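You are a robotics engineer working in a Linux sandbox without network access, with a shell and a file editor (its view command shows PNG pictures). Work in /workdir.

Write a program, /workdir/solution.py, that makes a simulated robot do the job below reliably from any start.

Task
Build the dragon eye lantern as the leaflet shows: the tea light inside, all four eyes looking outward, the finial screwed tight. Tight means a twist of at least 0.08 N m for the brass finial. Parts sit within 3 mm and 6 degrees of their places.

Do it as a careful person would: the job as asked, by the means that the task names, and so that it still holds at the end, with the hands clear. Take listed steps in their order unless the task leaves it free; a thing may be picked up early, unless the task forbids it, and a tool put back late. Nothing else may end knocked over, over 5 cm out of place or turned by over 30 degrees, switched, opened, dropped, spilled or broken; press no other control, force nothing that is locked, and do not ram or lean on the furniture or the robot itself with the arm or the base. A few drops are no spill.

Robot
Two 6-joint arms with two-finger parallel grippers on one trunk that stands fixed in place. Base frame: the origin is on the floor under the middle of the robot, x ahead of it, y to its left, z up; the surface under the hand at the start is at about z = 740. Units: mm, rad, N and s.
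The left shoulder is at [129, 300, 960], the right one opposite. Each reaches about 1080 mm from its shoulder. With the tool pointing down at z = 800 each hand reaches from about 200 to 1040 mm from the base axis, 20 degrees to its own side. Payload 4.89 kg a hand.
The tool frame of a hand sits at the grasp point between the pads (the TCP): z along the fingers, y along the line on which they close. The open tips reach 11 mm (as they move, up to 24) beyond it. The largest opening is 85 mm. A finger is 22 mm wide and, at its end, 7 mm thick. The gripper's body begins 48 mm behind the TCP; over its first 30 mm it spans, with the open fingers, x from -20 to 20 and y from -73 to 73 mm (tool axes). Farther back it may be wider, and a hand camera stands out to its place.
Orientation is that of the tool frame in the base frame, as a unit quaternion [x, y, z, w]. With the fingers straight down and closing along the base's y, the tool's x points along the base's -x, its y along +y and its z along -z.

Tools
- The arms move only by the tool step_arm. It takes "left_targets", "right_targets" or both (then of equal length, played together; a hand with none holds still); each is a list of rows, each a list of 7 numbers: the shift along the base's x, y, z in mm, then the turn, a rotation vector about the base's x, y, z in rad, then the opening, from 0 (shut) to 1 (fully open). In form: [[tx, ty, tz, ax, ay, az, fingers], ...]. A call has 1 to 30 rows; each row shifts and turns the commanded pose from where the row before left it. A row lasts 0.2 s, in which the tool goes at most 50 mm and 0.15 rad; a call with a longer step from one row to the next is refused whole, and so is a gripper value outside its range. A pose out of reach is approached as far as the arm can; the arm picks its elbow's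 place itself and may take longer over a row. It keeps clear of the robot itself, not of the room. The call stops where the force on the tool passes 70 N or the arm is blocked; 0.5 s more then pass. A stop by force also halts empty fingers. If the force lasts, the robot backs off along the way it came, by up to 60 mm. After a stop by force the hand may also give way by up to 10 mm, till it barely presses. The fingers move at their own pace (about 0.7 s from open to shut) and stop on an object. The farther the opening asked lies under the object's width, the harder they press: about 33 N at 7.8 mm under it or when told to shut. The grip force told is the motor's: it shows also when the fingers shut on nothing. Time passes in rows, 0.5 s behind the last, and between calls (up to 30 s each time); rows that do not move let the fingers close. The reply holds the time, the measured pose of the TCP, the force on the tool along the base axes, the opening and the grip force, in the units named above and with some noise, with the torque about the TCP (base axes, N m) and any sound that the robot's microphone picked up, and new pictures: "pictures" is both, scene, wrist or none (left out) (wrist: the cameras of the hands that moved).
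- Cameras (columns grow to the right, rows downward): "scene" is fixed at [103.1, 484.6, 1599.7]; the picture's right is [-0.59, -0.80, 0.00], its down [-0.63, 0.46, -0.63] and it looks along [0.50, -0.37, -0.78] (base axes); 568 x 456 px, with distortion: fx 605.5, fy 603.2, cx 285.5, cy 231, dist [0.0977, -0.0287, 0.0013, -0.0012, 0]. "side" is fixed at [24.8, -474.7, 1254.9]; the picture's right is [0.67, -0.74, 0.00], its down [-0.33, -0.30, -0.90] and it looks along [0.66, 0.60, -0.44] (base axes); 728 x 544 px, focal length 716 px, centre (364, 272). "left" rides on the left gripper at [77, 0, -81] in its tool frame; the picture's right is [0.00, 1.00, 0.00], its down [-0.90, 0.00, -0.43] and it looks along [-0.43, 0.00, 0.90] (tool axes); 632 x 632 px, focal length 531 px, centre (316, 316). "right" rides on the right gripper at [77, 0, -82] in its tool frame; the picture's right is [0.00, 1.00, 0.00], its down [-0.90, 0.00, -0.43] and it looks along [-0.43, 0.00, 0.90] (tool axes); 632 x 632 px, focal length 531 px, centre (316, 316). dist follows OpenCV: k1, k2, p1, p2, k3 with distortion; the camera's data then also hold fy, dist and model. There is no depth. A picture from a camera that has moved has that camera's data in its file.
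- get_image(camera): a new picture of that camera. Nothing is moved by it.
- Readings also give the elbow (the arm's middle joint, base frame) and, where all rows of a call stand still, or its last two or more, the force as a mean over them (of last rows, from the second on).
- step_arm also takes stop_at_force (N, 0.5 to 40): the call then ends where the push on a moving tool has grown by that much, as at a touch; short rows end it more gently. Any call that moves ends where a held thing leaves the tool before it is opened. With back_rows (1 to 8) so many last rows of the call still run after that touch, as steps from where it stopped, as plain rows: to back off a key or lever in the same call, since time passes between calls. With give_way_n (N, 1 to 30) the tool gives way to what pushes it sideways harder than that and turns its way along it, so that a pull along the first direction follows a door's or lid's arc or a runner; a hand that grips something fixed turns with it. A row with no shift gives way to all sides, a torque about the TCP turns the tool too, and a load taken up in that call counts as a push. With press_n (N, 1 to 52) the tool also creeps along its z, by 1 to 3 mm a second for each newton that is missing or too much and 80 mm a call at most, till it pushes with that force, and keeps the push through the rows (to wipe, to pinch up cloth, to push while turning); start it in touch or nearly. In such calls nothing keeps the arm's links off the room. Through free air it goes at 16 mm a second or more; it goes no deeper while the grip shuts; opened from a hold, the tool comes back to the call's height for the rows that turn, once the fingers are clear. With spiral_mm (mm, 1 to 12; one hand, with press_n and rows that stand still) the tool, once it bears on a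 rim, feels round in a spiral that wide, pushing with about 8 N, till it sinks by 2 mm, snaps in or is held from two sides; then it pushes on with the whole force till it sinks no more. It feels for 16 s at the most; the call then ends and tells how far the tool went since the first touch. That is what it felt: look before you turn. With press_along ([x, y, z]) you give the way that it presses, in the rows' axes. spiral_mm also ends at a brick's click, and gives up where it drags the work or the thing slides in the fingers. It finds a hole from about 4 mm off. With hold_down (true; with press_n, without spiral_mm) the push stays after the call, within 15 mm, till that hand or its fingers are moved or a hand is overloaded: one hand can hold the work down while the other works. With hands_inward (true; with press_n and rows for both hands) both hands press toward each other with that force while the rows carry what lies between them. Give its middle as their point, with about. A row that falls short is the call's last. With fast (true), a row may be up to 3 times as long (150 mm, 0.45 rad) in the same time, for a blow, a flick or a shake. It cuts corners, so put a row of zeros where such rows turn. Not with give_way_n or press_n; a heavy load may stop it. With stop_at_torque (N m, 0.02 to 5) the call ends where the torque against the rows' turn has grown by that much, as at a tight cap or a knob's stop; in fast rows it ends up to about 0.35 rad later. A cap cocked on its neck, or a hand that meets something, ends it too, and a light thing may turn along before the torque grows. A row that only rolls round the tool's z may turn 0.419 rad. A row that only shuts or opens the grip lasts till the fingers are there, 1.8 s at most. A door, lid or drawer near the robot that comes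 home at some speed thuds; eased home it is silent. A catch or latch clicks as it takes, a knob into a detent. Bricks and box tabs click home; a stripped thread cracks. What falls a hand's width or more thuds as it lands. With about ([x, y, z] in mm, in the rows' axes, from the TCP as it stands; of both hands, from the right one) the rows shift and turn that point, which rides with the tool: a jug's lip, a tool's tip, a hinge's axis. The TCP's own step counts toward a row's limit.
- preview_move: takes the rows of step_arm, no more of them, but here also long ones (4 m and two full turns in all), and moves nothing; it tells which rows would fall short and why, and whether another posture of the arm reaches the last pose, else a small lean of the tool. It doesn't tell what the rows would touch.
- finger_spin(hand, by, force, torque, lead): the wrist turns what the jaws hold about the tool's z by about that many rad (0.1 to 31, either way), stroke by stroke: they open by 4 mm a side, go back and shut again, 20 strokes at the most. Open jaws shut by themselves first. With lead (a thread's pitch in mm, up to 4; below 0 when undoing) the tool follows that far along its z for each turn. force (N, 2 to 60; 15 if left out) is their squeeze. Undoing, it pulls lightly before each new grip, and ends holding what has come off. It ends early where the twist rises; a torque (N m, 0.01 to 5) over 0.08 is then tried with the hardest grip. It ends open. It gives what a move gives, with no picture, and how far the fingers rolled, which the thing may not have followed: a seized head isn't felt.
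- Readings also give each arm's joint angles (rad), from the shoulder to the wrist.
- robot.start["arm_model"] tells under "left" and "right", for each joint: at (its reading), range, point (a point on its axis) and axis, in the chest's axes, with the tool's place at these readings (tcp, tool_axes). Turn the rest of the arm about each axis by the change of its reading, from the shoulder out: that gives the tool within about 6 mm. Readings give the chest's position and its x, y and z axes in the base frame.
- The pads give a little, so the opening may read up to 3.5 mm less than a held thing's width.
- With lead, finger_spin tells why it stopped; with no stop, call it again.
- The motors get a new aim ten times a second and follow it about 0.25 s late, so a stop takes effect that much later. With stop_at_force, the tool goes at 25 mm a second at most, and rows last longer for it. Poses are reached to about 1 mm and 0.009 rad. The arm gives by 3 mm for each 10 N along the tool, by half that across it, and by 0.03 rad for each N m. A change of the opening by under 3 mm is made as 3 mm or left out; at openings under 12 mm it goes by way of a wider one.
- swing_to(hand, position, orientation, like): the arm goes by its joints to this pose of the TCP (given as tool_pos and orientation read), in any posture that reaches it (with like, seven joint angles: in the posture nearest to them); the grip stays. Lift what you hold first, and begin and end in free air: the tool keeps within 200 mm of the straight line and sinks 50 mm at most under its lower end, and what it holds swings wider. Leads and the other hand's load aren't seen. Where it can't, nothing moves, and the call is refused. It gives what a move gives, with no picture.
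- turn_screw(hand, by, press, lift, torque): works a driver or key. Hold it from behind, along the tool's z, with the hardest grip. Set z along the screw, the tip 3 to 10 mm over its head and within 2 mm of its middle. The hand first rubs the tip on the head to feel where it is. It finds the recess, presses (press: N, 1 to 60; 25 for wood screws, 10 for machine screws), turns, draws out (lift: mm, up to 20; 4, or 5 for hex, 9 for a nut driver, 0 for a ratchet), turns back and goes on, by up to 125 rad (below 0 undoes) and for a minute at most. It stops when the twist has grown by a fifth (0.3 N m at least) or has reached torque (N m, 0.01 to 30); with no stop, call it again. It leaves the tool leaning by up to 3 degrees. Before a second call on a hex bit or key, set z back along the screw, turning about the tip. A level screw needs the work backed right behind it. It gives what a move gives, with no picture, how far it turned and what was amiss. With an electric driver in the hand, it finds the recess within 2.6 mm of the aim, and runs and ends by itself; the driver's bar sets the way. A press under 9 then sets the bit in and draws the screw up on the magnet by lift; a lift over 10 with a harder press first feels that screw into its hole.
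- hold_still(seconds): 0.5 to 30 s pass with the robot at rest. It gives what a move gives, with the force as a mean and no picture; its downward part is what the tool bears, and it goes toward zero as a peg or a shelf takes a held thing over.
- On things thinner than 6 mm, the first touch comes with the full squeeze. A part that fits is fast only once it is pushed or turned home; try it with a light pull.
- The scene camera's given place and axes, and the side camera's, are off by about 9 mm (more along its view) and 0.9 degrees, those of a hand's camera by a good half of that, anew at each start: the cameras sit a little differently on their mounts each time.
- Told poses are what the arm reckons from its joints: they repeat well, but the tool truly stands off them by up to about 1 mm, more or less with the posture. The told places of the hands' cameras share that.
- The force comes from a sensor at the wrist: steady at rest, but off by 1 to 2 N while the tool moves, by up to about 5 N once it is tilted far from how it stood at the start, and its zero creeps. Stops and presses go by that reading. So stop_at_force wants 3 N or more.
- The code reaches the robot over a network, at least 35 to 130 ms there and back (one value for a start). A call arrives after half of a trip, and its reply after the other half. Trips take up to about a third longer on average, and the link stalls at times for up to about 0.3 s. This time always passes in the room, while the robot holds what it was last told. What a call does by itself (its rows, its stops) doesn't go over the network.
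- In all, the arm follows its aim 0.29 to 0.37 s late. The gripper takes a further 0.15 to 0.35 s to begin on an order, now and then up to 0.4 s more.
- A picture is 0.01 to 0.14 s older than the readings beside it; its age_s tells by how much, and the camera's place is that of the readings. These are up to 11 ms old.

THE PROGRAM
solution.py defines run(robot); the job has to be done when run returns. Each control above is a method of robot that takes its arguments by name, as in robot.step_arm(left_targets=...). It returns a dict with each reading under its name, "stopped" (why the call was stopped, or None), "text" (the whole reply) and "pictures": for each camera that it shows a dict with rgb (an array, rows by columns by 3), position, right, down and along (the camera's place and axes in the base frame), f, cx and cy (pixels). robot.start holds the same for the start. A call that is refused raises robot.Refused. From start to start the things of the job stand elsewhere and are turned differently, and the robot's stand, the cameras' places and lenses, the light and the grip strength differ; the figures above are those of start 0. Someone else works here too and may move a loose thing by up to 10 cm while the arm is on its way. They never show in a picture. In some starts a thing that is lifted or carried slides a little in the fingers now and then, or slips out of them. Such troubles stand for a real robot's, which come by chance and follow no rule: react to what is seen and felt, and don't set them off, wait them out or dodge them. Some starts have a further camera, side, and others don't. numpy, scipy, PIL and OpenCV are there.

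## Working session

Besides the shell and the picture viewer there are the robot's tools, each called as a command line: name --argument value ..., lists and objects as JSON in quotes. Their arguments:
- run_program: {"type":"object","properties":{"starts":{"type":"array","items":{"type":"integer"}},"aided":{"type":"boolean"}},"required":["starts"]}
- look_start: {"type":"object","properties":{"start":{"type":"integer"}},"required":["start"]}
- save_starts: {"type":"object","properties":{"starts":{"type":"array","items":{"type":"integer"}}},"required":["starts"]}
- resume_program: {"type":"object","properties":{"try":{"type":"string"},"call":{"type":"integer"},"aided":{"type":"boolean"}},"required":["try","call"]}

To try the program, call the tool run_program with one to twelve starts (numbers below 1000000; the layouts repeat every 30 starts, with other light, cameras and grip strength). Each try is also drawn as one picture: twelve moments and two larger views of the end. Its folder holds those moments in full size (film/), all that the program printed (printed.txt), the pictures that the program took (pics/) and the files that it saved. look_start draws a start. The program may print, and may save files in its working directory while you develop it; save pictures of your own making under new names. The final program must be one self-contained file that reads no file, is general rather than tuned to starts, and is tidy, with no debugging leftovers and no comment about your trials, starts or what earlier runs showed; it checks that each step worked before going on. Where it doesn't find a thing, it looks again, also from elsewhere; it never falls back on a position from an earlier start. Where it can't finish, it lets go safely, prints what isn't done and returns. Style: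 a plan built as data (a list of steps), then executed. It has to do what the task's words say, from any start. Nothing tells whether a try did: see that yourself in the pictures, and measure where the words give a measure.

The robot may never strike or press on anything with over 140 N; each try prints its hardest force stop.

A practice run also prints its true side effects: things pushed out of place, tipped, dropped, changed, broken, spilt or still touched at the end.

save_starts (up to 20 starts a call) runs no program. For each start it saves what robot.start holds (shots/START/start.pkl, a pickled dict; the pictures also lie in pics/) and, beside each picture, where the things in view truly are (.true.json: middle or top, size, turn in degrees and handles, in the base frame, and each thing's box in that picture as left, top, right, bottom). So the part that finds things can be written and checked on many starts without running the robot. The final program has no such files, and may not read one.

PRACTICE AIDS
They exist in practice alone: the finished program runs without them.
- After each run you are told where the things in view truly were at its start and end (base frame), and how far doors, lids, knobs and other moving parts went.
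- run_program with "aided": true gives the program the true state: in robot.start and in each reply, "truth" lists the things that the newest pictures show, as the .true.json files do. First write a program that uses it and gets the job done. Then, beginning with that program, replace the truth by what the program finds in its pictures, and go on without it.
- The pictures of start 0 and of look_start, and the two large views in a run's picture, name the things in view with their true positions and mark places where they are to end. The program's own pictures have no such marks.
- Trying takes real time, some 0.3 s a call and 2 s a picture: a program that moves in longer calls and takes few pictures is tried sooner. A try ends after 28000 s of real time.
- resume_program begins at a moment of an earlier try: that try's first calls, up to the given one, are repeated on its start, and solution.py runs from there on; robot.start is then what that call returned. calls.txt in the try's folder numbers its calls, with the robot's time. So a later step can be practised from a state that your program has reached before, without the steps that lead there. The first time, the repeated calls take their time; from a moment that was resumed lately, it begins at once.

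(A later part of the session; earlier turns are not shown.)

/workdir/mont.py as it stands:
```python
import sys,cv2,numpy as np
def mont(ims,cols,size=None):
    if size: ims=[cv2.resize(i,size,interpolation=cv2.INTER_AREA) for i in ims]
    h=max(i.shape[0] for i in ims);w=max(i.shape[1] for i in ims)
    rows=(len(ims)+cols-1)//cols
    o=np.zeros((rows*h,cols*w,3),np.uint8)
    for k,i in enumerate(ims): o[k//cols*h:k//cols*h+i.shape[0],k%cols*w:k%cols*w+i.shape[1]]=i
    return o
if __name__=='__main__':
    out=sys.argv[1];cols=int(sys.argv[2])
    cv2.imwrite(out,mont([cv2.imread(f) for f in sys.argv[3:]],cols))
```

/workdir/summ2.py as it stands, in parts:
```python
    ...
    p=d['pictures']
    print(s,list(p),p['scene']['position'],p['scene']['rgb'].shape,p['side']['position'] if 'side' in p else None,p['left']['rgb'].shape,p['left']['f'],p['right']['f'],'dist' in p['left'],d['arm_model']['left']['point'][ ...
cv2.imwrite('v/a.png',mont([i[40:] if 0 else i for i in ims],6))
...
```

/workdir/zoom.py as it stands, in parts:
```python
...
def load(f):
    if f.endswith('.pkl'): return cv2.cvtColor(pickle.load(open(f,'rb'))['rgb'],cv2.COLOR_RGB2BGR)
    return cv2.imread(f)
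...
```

View /workdir/v/a.png

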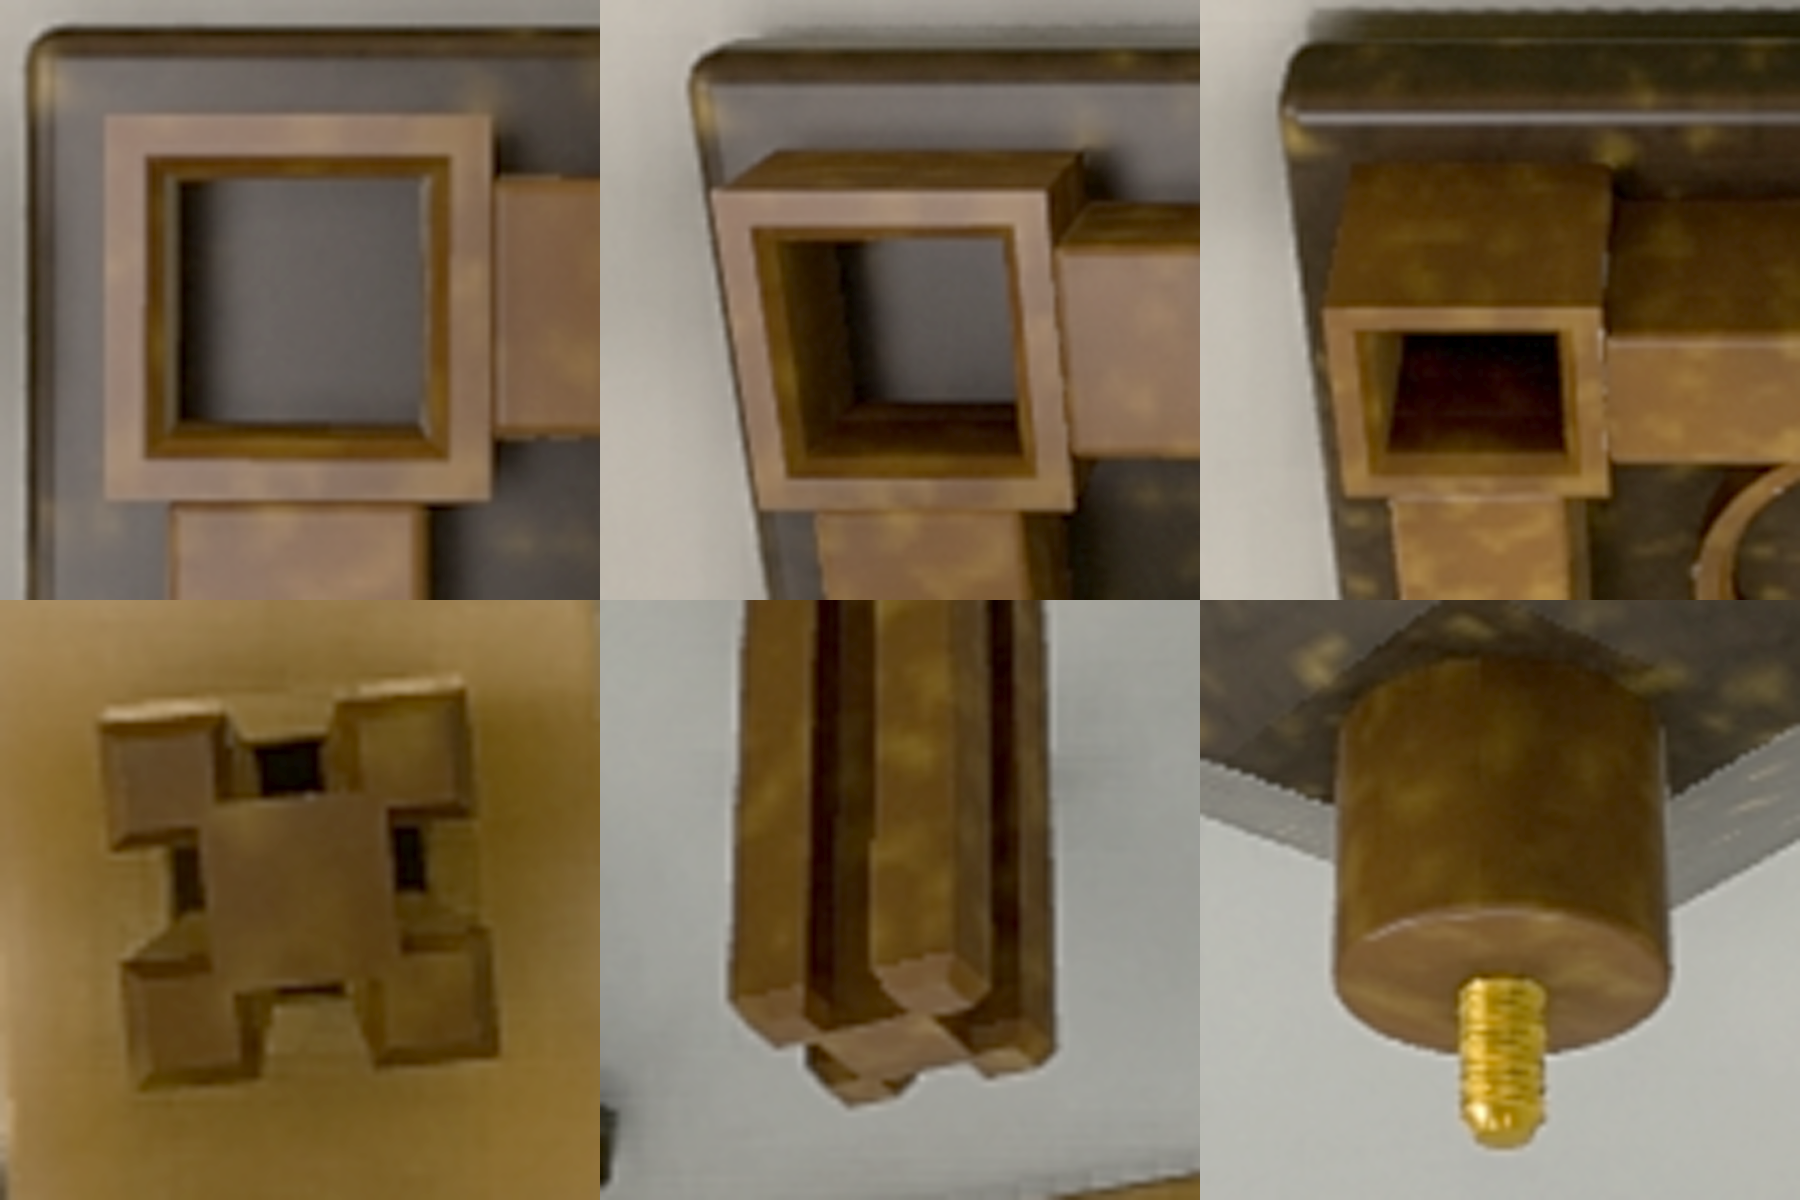

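```bash
cd /workdir; mkdir -p src; cat > src/a_geometry.py <<'E'
import itertools

import cv2
import numpy as np
from scipy.spatial import ConvexHull
from scipy.spatial.transform import Rotation

# ---------------------------------------------------------------- frames

X, Y, Z = np.eye(3)
QUARTER = np.pi / 2


def frame(position=(0, 0, 0), turn=(0, 0, 0)):
    """A 4x4 pose from a position and a rotation vector."""
    pose = np.eye(4)
    pose[:3, :3] = cv2.Rodrigues(np.array(turn, float))[0]
    pose[:3, 3] = position
    return pose


def shift(x=0.0, y=0.0, z=0.0):
    return frame((x, y, z))


def spin(angle):
    return frame(turn=(0, 0, angle))


def inverse(pose):
    out = np.eye(4)
    out[:3, :3] = pose[:3, :3].T
    out[:3, 3] = -pose[:3, :3].T @ pose[:3, 3]
    return out


def apply(pose, points):
    return np.asarray(points, float) @ pose[:3, :3].T + pose[:3, 3]


def turn_of(pose):
    return Rotation.from_matrix(pose[:3, :3]).as_rotvec()


def yaw_of(pose):
    return np.arctan2(pose[1, 0], pose[0, 0])


def lean_of(pose):
    return np.arccos(np.clip(pose[2, 2], -1, 1))


def wrap(angle, period=2 * np.pi):
    return (angle + period / 2) % period - period / 2


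def unit(vectors):
    return vectors / np.maximum(np.linalg.norm(vectors, axis=-1, keepdims=True), 1e-9)


# ---------------------------------------------------------------- shapes


def corners(x, y, z):
    """The corners of a box given by its three ranges."""
    return np.array(list(itertools.product(x, y, z)), float)


def square(half, z, half_y=None):
    half_y = half if half_y is None else half_y
    return np.array([[half, half_y, z], [-half, half_y, z], [-half, -half_y, z], [half, -half_y, z]], float)


def circle(radius, z, count=24):
    a = np.arange(count) * 2 * np.pi / count
    return np.stack([radius * np.cos(a), radius * np.sin(a), np.full(count, float(z))], 1)


def loop(points):
    """The edges round a polygon."""
    return np.stack([points, np.roll(points, -1, 0)], 1)


def rim(radius, z, count=24):
    """The edges of a polygon whose sides stray evenly from a circle."""
    return loop(circle(radius * (1 + (np.pi / count) ** 2 / 3), z, count))


def four_ways(points):
    return [apply(spin(k * QUARTER), points) for k in range(4)]


class Shape:
    """Edges that show in a picture, cones that show their outline, and convex solids that hide things."""

    def __init__(self, edges, solids, cones=()):
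        self.edges = np.concatenate([np.reshape(e, (-1, 2, 3)) for e in edges] or [np.zeros((0, 2, 3))])
        self.cones = cones
        self.solids = [np.asarray(s, float) for s in solids]
        self.planes = [np.unique(ConvexHull(s).equations.round(5), axis=0) for s in self.solids]
        self.points = np.concatenate(self.solids)
        self.middle = (self.points.min(0) + self.points.max(0)) / 2
        self.radius = np.linalg.norm(self.points - self.middle, axis=1).max()

    def edges_from(self, eye):
        """The edges and the outlines of the cones, as seen from a point in the shape's frame."""
        found = [self.edges]
        for r0, z0, r1, z1 in self.cones:
            cosine = (r0 + (r1 - r0) * (eye[2] - z0) / (z1 - z0)) / max(np.hypot(*eye[:2]), 1e-6)
            if abs(cosine) < 1:
                for a in np.arctan2(eye[1], eye[0]) + np.arccos(cosine) * np.array([1, -1]):
                    c, s = np.cos(a), np.sin(a)
                    found.append([[[r0 * c, r0 * s, z0], [r1 * c, r1 * s, z1]]])
        return np.concatenate(found)

    def hides(self, points, eye, margin):
        """Which points are hidden from the eye by the solids, grown by margin."""
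        hidden = np.zeros(len(points), bool)
        rays = eye - points
        along = np.clip(((self.middle - points) * rays).sum(1) / (rays ** 2).sum(1), 0, 1)
        near = np.flatnonzero(np.linalg.norm(points + along[:, None] * rays - self.middle, axis=1) < self.radius + 3)
        for planes in self.planes if len(near) else ():
            height = points[near] @ planes[:, :3].T + planes[:, 3] - margin
            rate = rays[near] @ planes[:, :3].T
            rate[np.abs(rate) < 1e-9] = 1e-9
            crossing = -height / rate
            enter = np.where(rate < 0, crossing, 0).max(1).clip(0)
            leave = np.where(rate > 0, crossing, 1).min(1).clip(None, 1)
            hidden[near[enter < leave]] = True
        return hidden
E
cat > devfit.py <<'E'
# dev-only: bundle adjustment with shape parameters
import pickle,glob,sys
exec(open('/workdir/src/a_geometry.py').read())
from mont import mont
class V:
    def __init__(s,f):
        d=pickle.load(open(f,'rb')) if isinstance(f,str) else f
        s.d=d;s.img=d['rgb'].astype(np.float32);s.f=d['f'];s.c=np.array([d['cx'],d['cy']])-0.5
        T=np.eye(4);T[:3,:3]=Rotation.from_matrix(np.stack([d['right'],d['down'],d['along']],1)).as_matrix();T[:3,3]=d['position'];s.told=T
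        s.tool=np.eye(4);s.tool[:3,:3]=d['R'];s.tool[:3,3]=d['p'];s.w=d['w'];s.side=d['side']
    def proj(s,cam,P,fs=1):
        q=apply(inverse(cam),P);return q[...,:2]/q[...,2:]*s.f*fs+s.c
def fingers(w):
    return Shape([], [corners((-12,12),(sg*w/2,sg*(w/2+25)),(-60,25-13*(w/85)**3)) for sg in(1,-1)])
def search(img,u,n,r):
    t=np.stack([-n[:,1],n[:,0]],1);s=np.arange(-r-1.5,r+1.6,0.5);k=np.array([-2,-1,0,1,2.])*1.2
    g=u[:,None,None]+s[None,:,None,None]*n[:,None,None]+k[None,None,:,None]*t[:,None,None]
    g=g.reshape(len(u),-1,2).astype(np.float32)
    p=cv2.remap(img,g[...,0],g[...,1],cv2.INTER_LINEAR,borderMode=cv2.BORDER_REPLICATE).reshape(len(u),len(s),5,3).mean(2)
    d=np.linalg.norm(p[:,3:]-p[:,:-3],axis=2);s=(s[3:]+s[:-3])/2
    pk=(d[:,1:-1]>=d[:,:-2])&(d[:,1:-1]>d[:,2:])
    sc=np.where(pk,np.sqrt(d[:,1:-1])*np.exp(-(s[1:-1]/r)**2),0);i=sc.argmax(1)+1;a=np.arange(len(u))
    l,m,h=d[a,i-1],d[a,i],d[a,i+1]
    off=s[i]+0.5*np.clip(0.5*(l-h)/np.minimum(l-2*m+h,-1e-6),-.5,.5)
    return off,np.where(sc.max(1)>0,m,0)
def bundle(views,model,x0,sig,reaches=(10,6,4,3,2,2,1.5,1.5),verbose=True,draw=None,zoomk=2):
    # model(params,view)-> list of (shape,pose); params contain 'm<side>0..5' mount
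    names=[k for k in x0 if sig.get(k,0)>0];x=dict(x0)
    def cam(x,i,v): return frame([x.get(f'v{i}_{j}',0) for j in range(3)])@v.told@frame([x.get(f'm{v.side}{j}',0) for j in range(3)],[x.get(f'm{v.side}{j}',0) for j in range(3,6)])
    for r in reaches:
        obs=[]
        for i,v in enumerate(views):
            C=cam(x,i,v);bodies=model(x,v);o=[]
            for sh,T in bodies:
                E=apply(T,sh.edges_from(apply(inverse(T),C[:3,3])))
                if not len(E): o.append(None);continue
                U=v.proj(C,E,x.get('fs',1));L=np.linalg.norm(U[:,1]-U[:,0],axis=1);cnt=np.minimum(np.round(L/5).astype(int),200)
                idx=np.repeat(np.arange(len(E)),cnt);t=np.concatenate([(np.arange(c)+.5)/c for c in cnt if c]+[[]])
                P=E[idx,0]+t[:,None]*(E[idx,1]-E[idx,0]);u=v.proj(C,P,x.get('fs',1));d=unit(U[idx,1]-U[idx,0]);n=np.stack([-d[:,1],d[:,0]],1)
                ok=(u>4).all(1)&(u<627).all(1)
                for s2,T2 in bodies: ok&=~s2.hides(apply(inverse(T2),P),apply(inverse(T2),C[:3,3]),-0.15)
                if not x.get('nofinger'): ok&=~fingers(v.w).hides(apply(inverse(v.tool),P),apply(inverse(v.tool),C[:3,3]),1)
                if not ok.any(): o.append(None);continue
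                idx,t,u,n=idx[ok],t[ok],u[ok],n[ok];off,m=search(v.img,u,n,r)
                o.append((idx,t,n,(u*n).sum(1)+off,np.clip(m/25,0,1),len(E)))
            obs.append(o)
        def res(x):
            out=[];cache=None
            for i,v in enumerate(views):
                C=cam(x,i,v)
                for (sh,T),o in zip(model(x,v),obs[i]):
                    if o is None: continue
                    idx,t,n,c,w,ne=o
                    E=apply(T,sh.edges_from(apply(inverse(T),C[:3,3])))
                    idx=np.minimum(idx,len(E)-1)
                    out.append((v.proj(C,E[idx,0]+t[:,None]*(E[idx,1]-E[idx,0]),x.get('fs',1))*n).sum(1)-c)
            return out
        w0=np.concatenate([o[4] for oo in obs for o in oo if o is not None])
        e=np.concatenate(res(x));J=np.stack([(np.concatenate(res({**x,k:x[k]+sig[k]*1e-3}))-e)/1e-3 for k in names],1)
        z=np.array([(x[k]-x0[k])/sig[k] for k in names]);dz=np.zeros(len(names))
        for it in range(8):
            ee=e+J@dz;w=w0/(1+(ee/(r*0.25))**2)**2/4
            H=J.T@(J*w[:,None])+np.eye(len(names));dz=-np.linalg.solve(H,J.T@(w*e)+z)
        for k,d in zip(names,dz): x[k]+=d*sig[k]
    rr=res(x)
    if verbose:
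        sd=np.sqrt(np.diag(np.linalg.inv(H)))
        print('  '.join(f'{k}={x[k]:.{4 if sig[k]<.3 else 2}f}({sd[i]*sig[k]:.2g})' for i,k in enumerate(names)))
        print('median |res|',[round(float(np.median(np.abs(q))),2) for q in rr])
    if draw:
        ims=[]
        for i,v in enumerate(views):
            C=cam(x,i,v);k=zoomk;im=cv2.resize((255*(v.img[...,::-1]/255)**.7).astype(np.uint8),None,fx=k,fy=k,interpolation=cv2.INTER_CUBIC);allu=[]
            for (sh,T),o in zip(model(x,v),obs[i]):
                if o is None: continue
                idx,t,n,c,w,ne=o;E=apply(T,sh.edges_from(apply(inverse(T),C[:3,3])));idx=np.minimum(idx,len(E)-1)
                u=v.proj(C,E[idx,0]+t[:,None]*(E[idx,1]-E[idx,0]),x.get('fs',1));ee=(u*n).sum(1)-c;allu.append(u)
                for a,b,ww in zip(u,ee,w): cv2.circle(im,tuple(np.round(((a+.5)*k-.5)*8).astype(int)),8,(0,255,0) if abs(b)<.5 and ww>.2 else (0,0,255) if ww>.2 else (255,0,0),-1,cv2.LINE_AA,3)
            if allu:
                u=np.concatenate(allu);c=(u.min(0)+u.max(0))/2*k;h=int(max(np.ptp(u,axis=0))*k/2+12)
                im=cv2.resize(cv2.getRectSubPix(im,(2*h,2*h),tuple(c)),(630,630),interpolation=cv2.INTER_AREA)
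            else: im=cv2.resize(im,(630,630))
            ims.append(im)
        cv2.imwrite(draw,mont(ims[:6],3))
    return x
def mountp(side,x0,sig,s=1):
    for j in range(6): x0[f'm{side}{j}']=x0.get(f'm{side}{j}',0.);sig[f'm{side}{j}']=s*(5 if j<3 else .01)
import functools
def cached(fn):
    memo={}
    def g(x,keys):
        k=tuple(x[q] for q in keys)
        if k not in memo:
            if len(memo)>200: memo.clear()
            memo[k]=fn(*k)
        return memo[k]
    return g
E
cat > m_base.py <<'E'
from devfit import *
@cached
def base(pitch,so,si,sz,lw,lz,ro,ri,rz,ph,pz):
    e=[];s=[corners((-ph,ph),(-ph,ph),(0,pz))]
    off=np.array([pitch,pitch,0])
    e+=four_ways(loop(square(so,sz)+off))+four_ways(loop(square(si,sz)+off))
    for y in(pitch-lw,pitch+lw): e+=four_ways([[-pitch+so+1,y,lz],[pitch-so-1,y,lz]])
    e+=[rim(ro,rz),rim(ri,rz)]+four_ways([[-ph+3,ph,pz],[ph-3,ph,pz]])
    s+=four_ways(corners((pitch-so,pitch+so),(pitch-so,pitch+so),(0,sz)))+four_ways(corners((-pitch,pitch),(pitch-lw,pitch+lw),(0,lz)))
    return Shape(e,s)
K='pitch so si sz lw lz ro ri rz ph pz'.split()
def model(x,v): return [(base(x,K),frame([x['x'],x['y'],x['z']],[0,0,x['a']]))]
if __name__=='__main__':
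    views=[V(f) for f in sorted(glob.glob('runs/003_start0/v_*base.pkl')+glob.glob('runs/003_start0/v_*finial.pkl'))]
    x0=dict(x=653,y=230,z=740,a=0.,pitch=42,so=11.5,si=9.2,sz=28,lw=8,lz=26,ro=23,ri=20.3,rz=14,ph=61,pz=8)
    sig=dict(x=2,y=2,a=.02);mountp('left',x0,sig)
    x=bundle(views,model,x0,sig,reaches=(20,16,12,8,6))
    sig.update({k:1 for k in K});sig['sz']=0;sig['z']=2
    x=bundle(views,model,x,sig,draw='v/a.png')
    for i in range(len(views)):
        for j in range(3): x[f'v{i}_{j}']=0;sig[f'v{i}_{j}']=.31
    x=bundle(views,model,x,sig,reaches=(2,2,1.5))
E
time python3 m_base.py
```

```text
x=653.61(0.054)  y=230.52(0.056)  a=0.0021(0.00065)  mleft0=2.07(0.12)  mleft1=-2.28(0.12)  mleft2=3.59(0.067)  mleft3=-0.0061(0.00045)  mleft4=0.0008(0.00049)  mleft5=-0.0002(0.00049)
median |res| [0.53, 1.06, 0.79, 0.86, 1.25, 0.94, 0.65, 1.91]
x=653.74(0.06)  y=230.35(0.059)  z=740.57(0.12)  a=0.0051(0.00075)  pitch=42.02(0.03)  so=11.83(0.035)  si=9.45(0.036)  lw=7.90(0.036)  lz=27.57(0.099)  ro=23.12(0.059)  ri=18.95(0.11)  rz=15.87(0.16)  ph=60.78(0.053)  pz=8.96(0.19)  mleft0=2.59(0.15)  mleft1=-2.43(0.12)  mleft2=2.43(0.15)  mleft3=-0.0099(0.00048)  mleft4=-0.0020(0.00062)  mleft5=-0.0031(0.00061)
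median |res| [0.17, 0.24, 0.22, 0.23, 0.38, 0.65, 0.17, 0.38]
x=653.75(0.3)  y=230.46(0.33)  z=740.49(0.59)  a=0.0054(0.0018)  pitch=42.01(0.084)  so=11.86(0.038)  si=9.45(0.036)  lw=7.92(0.036)  lz=27.66(0.093)  ro=23.08(0.065)  ri=19.02(0.11)  rz=16.00(0.15)  ph=60.77(0.13)  pz=9.15(0.2)  mleft0=2.24(0.42)  mleft1=-2.37(0.44)  mleft2=2.54(0.72)  mleft3=-0.0097(0.0011)  mleft4=-0.0005(0.0011)  mleft5=-0.0031(0.0017)  v0_0=-0.01(0.18)  v0_1=0.05(0.15)  v0_2=-0.05(0.24)  v1_0=-0.06(0.17)  v1_1=0.26(0.15)  v1_2=0.02(0.17)  v2_0=-0.04(0.26)  v2_1=0.07(0.24)  v2_2=0.10(0.19)  v3_0=0.02(0.26)  v3_1=0.07(0.24)  v3_2=-0.00(0.19)  v4_0=0.03(0.22)  v4_1=-0.16(0.14)  v4_2=-0.10(0.21)  v5_0=-0.03(0.22)  v5_1=-0.38(0.15)  v5_2=0.12(0.2)  v6_0=0.02(0.25)  v6_1=0.01(0.24)  v6_2=0.03(0.24)  v7_0=0.06(0.26)  v7_1=0.08(0.2)  v7_2=-0.11(0.22)
median |res| [0.15, 0.19, 0.19, 0.23, 0.17, 0.26, 0.19, 0.28]
real	0m2.307s
user	0m3.229s
sys	0m0.118s
```

View /workdir/v/a.png

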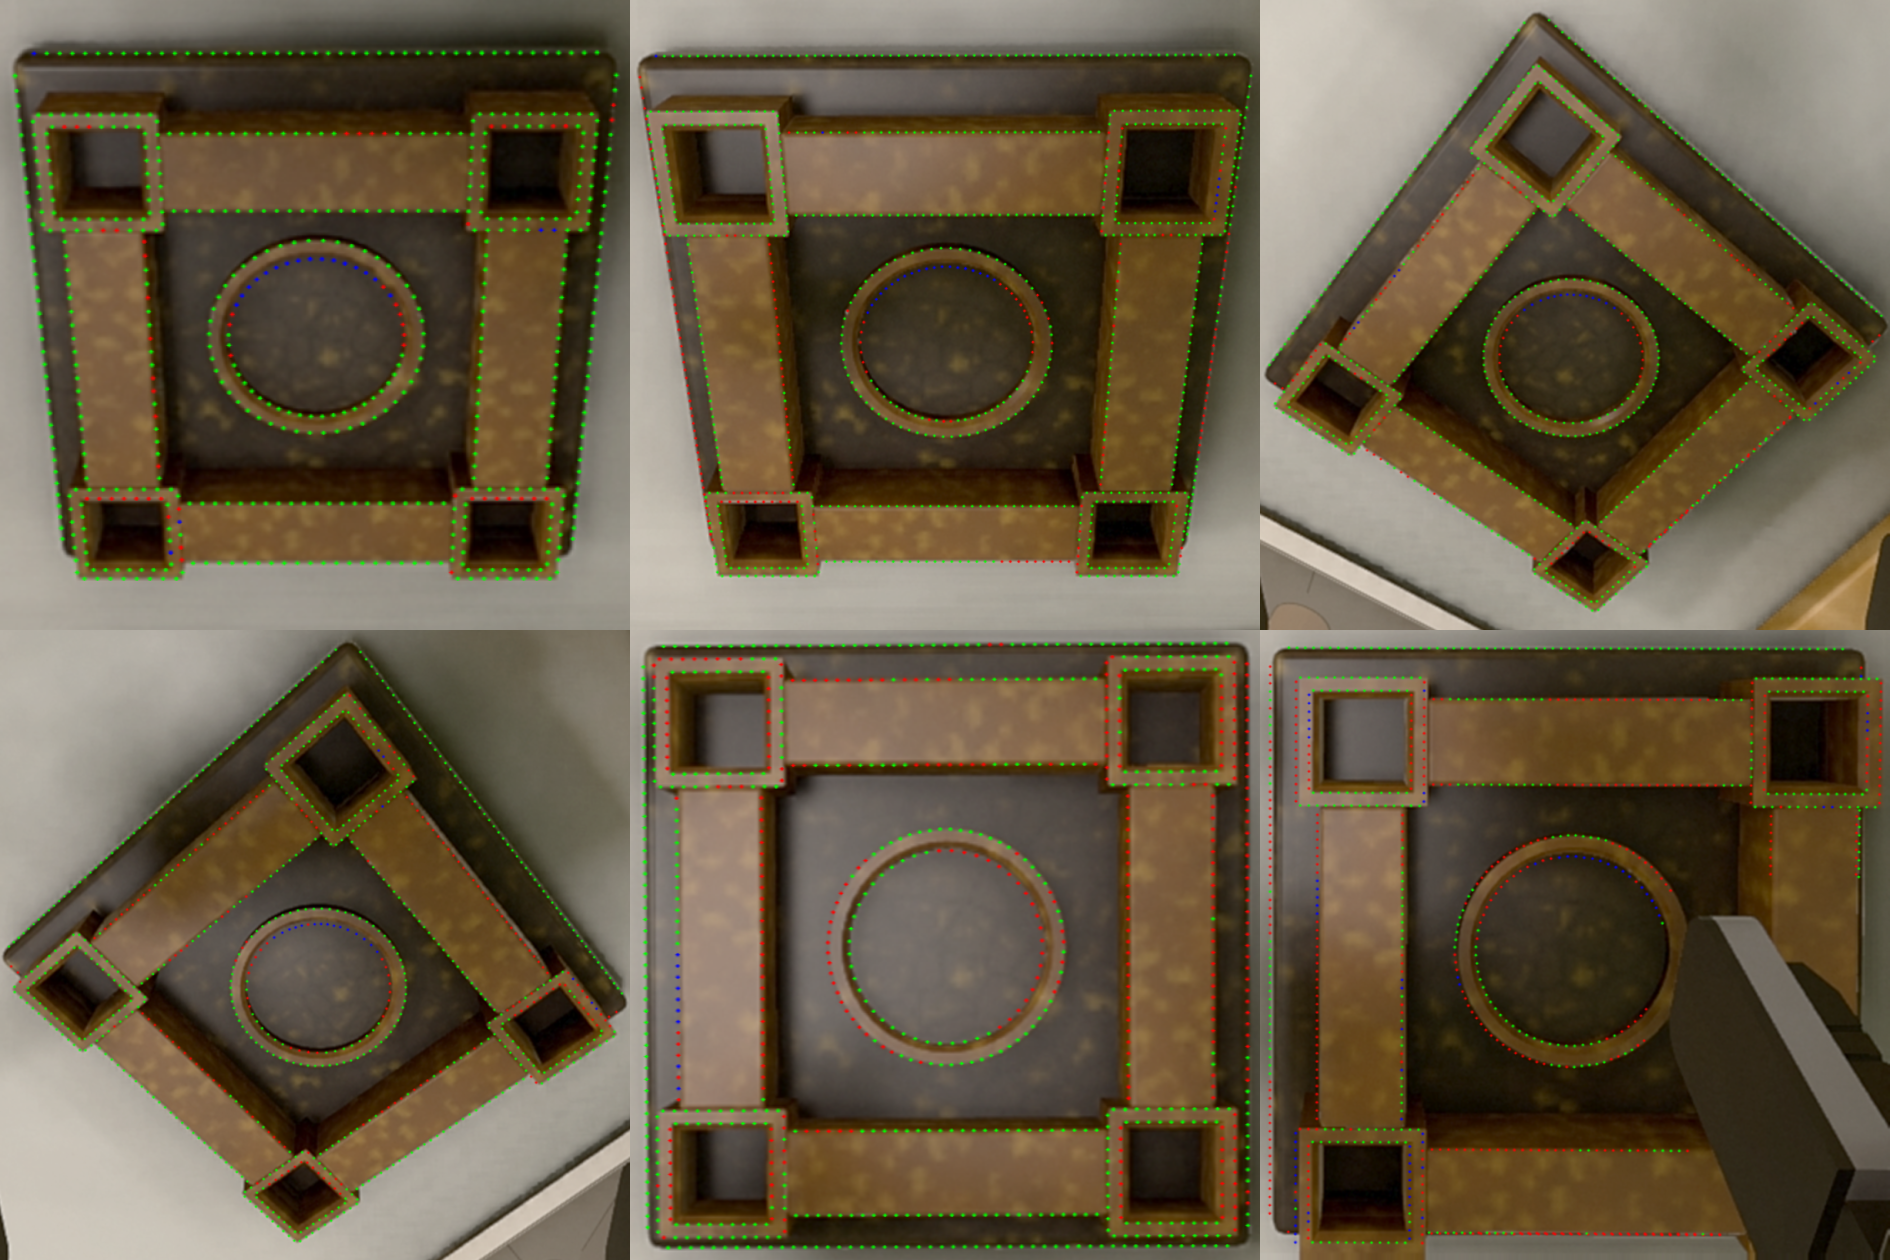

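```bash
cd /workdir; cat > m_roof.py <<'E'
from devfit import *
@cached
def roof(eh,ez,th,tz,nr,nz,sr,sz):
    lo,hi=square(eh,ez),square(th,tz)
    e=[loop(lo),np.stack([lo,hi],1),rim(nr,nz),rim(sr-1,65,8)]
    s=[np.r_[lo,hi],np.r_[circle(nr,tz),circle(nr,nz)],np.r_[circle(sr,nz),circle(sr,sz),circle(sr-1,65)]]
    return Shape(e,s,[(nr,tz,nr,nz),(sr,nz,sr,sz)])
K='eh ez th tz nr nz sr sz'.split()
@cached
def tea(tr,tz2,fr,fz):
    return Shape([rim(tr,tz2),rim(tr,0)],[np.r_[circle(tr,0),circle(tr,tz2)],np.r_[circle(3,tz2),circle(fr,fz),[[0,0,43]]]],[(tr,0,tr,tz2),(fr,fz,1,42)])
@cached
def post(ph,g,ch):
    e=[[[a,b,ch],[a,b,100-ch]] for a,b in((ph,ph),(ph,g),(g,ph))]
    e+=[[[ph-1,ph-1,100],[ph-1,g+1,100]],[[ph-1,ph-1,100],[g+1,ph-1,100]]]
    return Shape(four_ways(np.array(e,float)),[np.r_[square(ph,0),square(ph,100-ch),square(ph-1,100)]])
def model(x,v):
    o=[(roof(x,K),frame([x['x'],x['y'],740],[0,0,x['a']])),(tea(x,'tr tz2 fr fz'.split()),frame([x['tx'],x['ty'],740]))]
    o+=[(post(x,['ph','g','ch']),frame([x[f'p{i}x'],x[f'p{i}y'],752],[0,0,x[f'p{i}a']])) for i in range(4)]
    return o
if __name__=='__main__':
    views=[V(f) for f in sorted(glob.glob('runs/003_start0/v_00[0-7]*.pkl'))]
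    x0=dict(x=607,y=-147,a=np.radians(51),eh=57,ez=9,th=12,tz=35,nr=11,nz=54,sr=3,sz=64,tx=467,ty=-157,tr=19,tz2=24,fr=4.5,fz=32,ph=8,g=2.4,ch=2)
    sig=dict(x=1,y=1,a=.02,tx=1,ty=1,ez=3,tz2=3,nz=3);mountp('right',x0,sig)
    for i,(a,b) in enumerate([(457,61),(505,65),(553,70),(600,74)]):
        x0.update({f'p{i}x':a,f'p{i}y':b,f'p{i}a':np.radians(5)});sig.update({f'p{i}x':.4,f'p{i}y':.4,f'p{i}a':.02})
    x=bundle(views,model,x0,sig,reaches=(20,16,12,8,6))
    sig.update({k:1 for k in K+'tr tz2 fr ph g'.split()})
    x=bundle(views,model,x,sig,draw='v/a.png',reaches=(6,6,4,4,3,2,2,1.5))
E
time python3 m_roof.py
```

```text
x=607.43(0.089)  y=-145.92(0.087)  a=0.8934(0.0011)  ez=10.73(0.12)  nz=54.14(0.25)  tx=467.17(0.13)  ty=-156.34(0.12)  tz2=22.13(0.3)  mright0=-0.62(0.18)  mright1=-2.86(0.2)  mright2=-0.74(0.13)  mright3=-0.0032(0.00093)  mright4=0.0048(0.00069)  mright5=0.0006(0.00069)  p0x=457.73(0.085)  p0y=61.59(0.12)  p0a=0.0912(0.0084)  p1x=505.41(0.1)  p1y=66.13(0.1)  p1a=0.0920(0.0077)  p2x=553.08(0.14)  p2y=70.62(0.11)  p2a=0.0942(0.0078)  p3x=600.41(0.22)  p3y=74.86(0.15)  p3a=0.0940(0.011)
median |res| [0.21, 0.23, 0.45, 0.46, 0.52, 0.23, 0.5, 0.38, 0.34, 0.31, 0.47, 0.39, 0.41, 2.62, 2.93, 0.7, 0.21, 0.29, 0.28, 0.25, 0.25]
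x=607.39(0.11)  y=-145.84(0.11)  a=0.8928(0.0013)  eh=57.14(0.065)  ez=10.80(0.16)  th=12.27(0.88)  tz=35.50(0.51)  nr=11.81(0.12)  nz=53.64(0.23)  sr=2.94(0.15)  sz=64.00(1)  tx=467.25(0.2)  ty=-156.30(0.17)  tr=18.99(0.091)  tz2=22.26(0.45)  fr=4.42(0.56)  ph=7.98(0.033)  g=2.25(0.052)  mright0=-0.49(0.23)  mright1=-2.57(0.28)  mright2=-1.24(0.21)  mright3=-0.0023(0.0013)  mright4=0.0046(0.00085)  mright5=0.0011(0.00077)  p0x=457.76(0.12)  p0y=61.70(0.16)  p0a=0.0908(0.011)  p1x=505.58(0.13)  p1y=66.28(0.14)  p1a=0.0920(0.0097)  p2x=553.26(0.17)  p2y=70.67(0.14)  p2a=0.0940(0.0098)  p3x=600.74(0.25)  p3y=74.99(0.18)  p3a=0.0961(0.013)
median |res| [0.23, 0.18, 0.15, 0.65, 0.17, 0.18, 0.21, 0.44, 0.3, 0.25, 0.18, 0.65, 0.32, 0.29, 0.64, 0.4, 0.45, 0.18, 0.17, 0.13, 0.12, 0.13]
real	0m2.929s
user	0m4.370s
sys	0m0.092s
```

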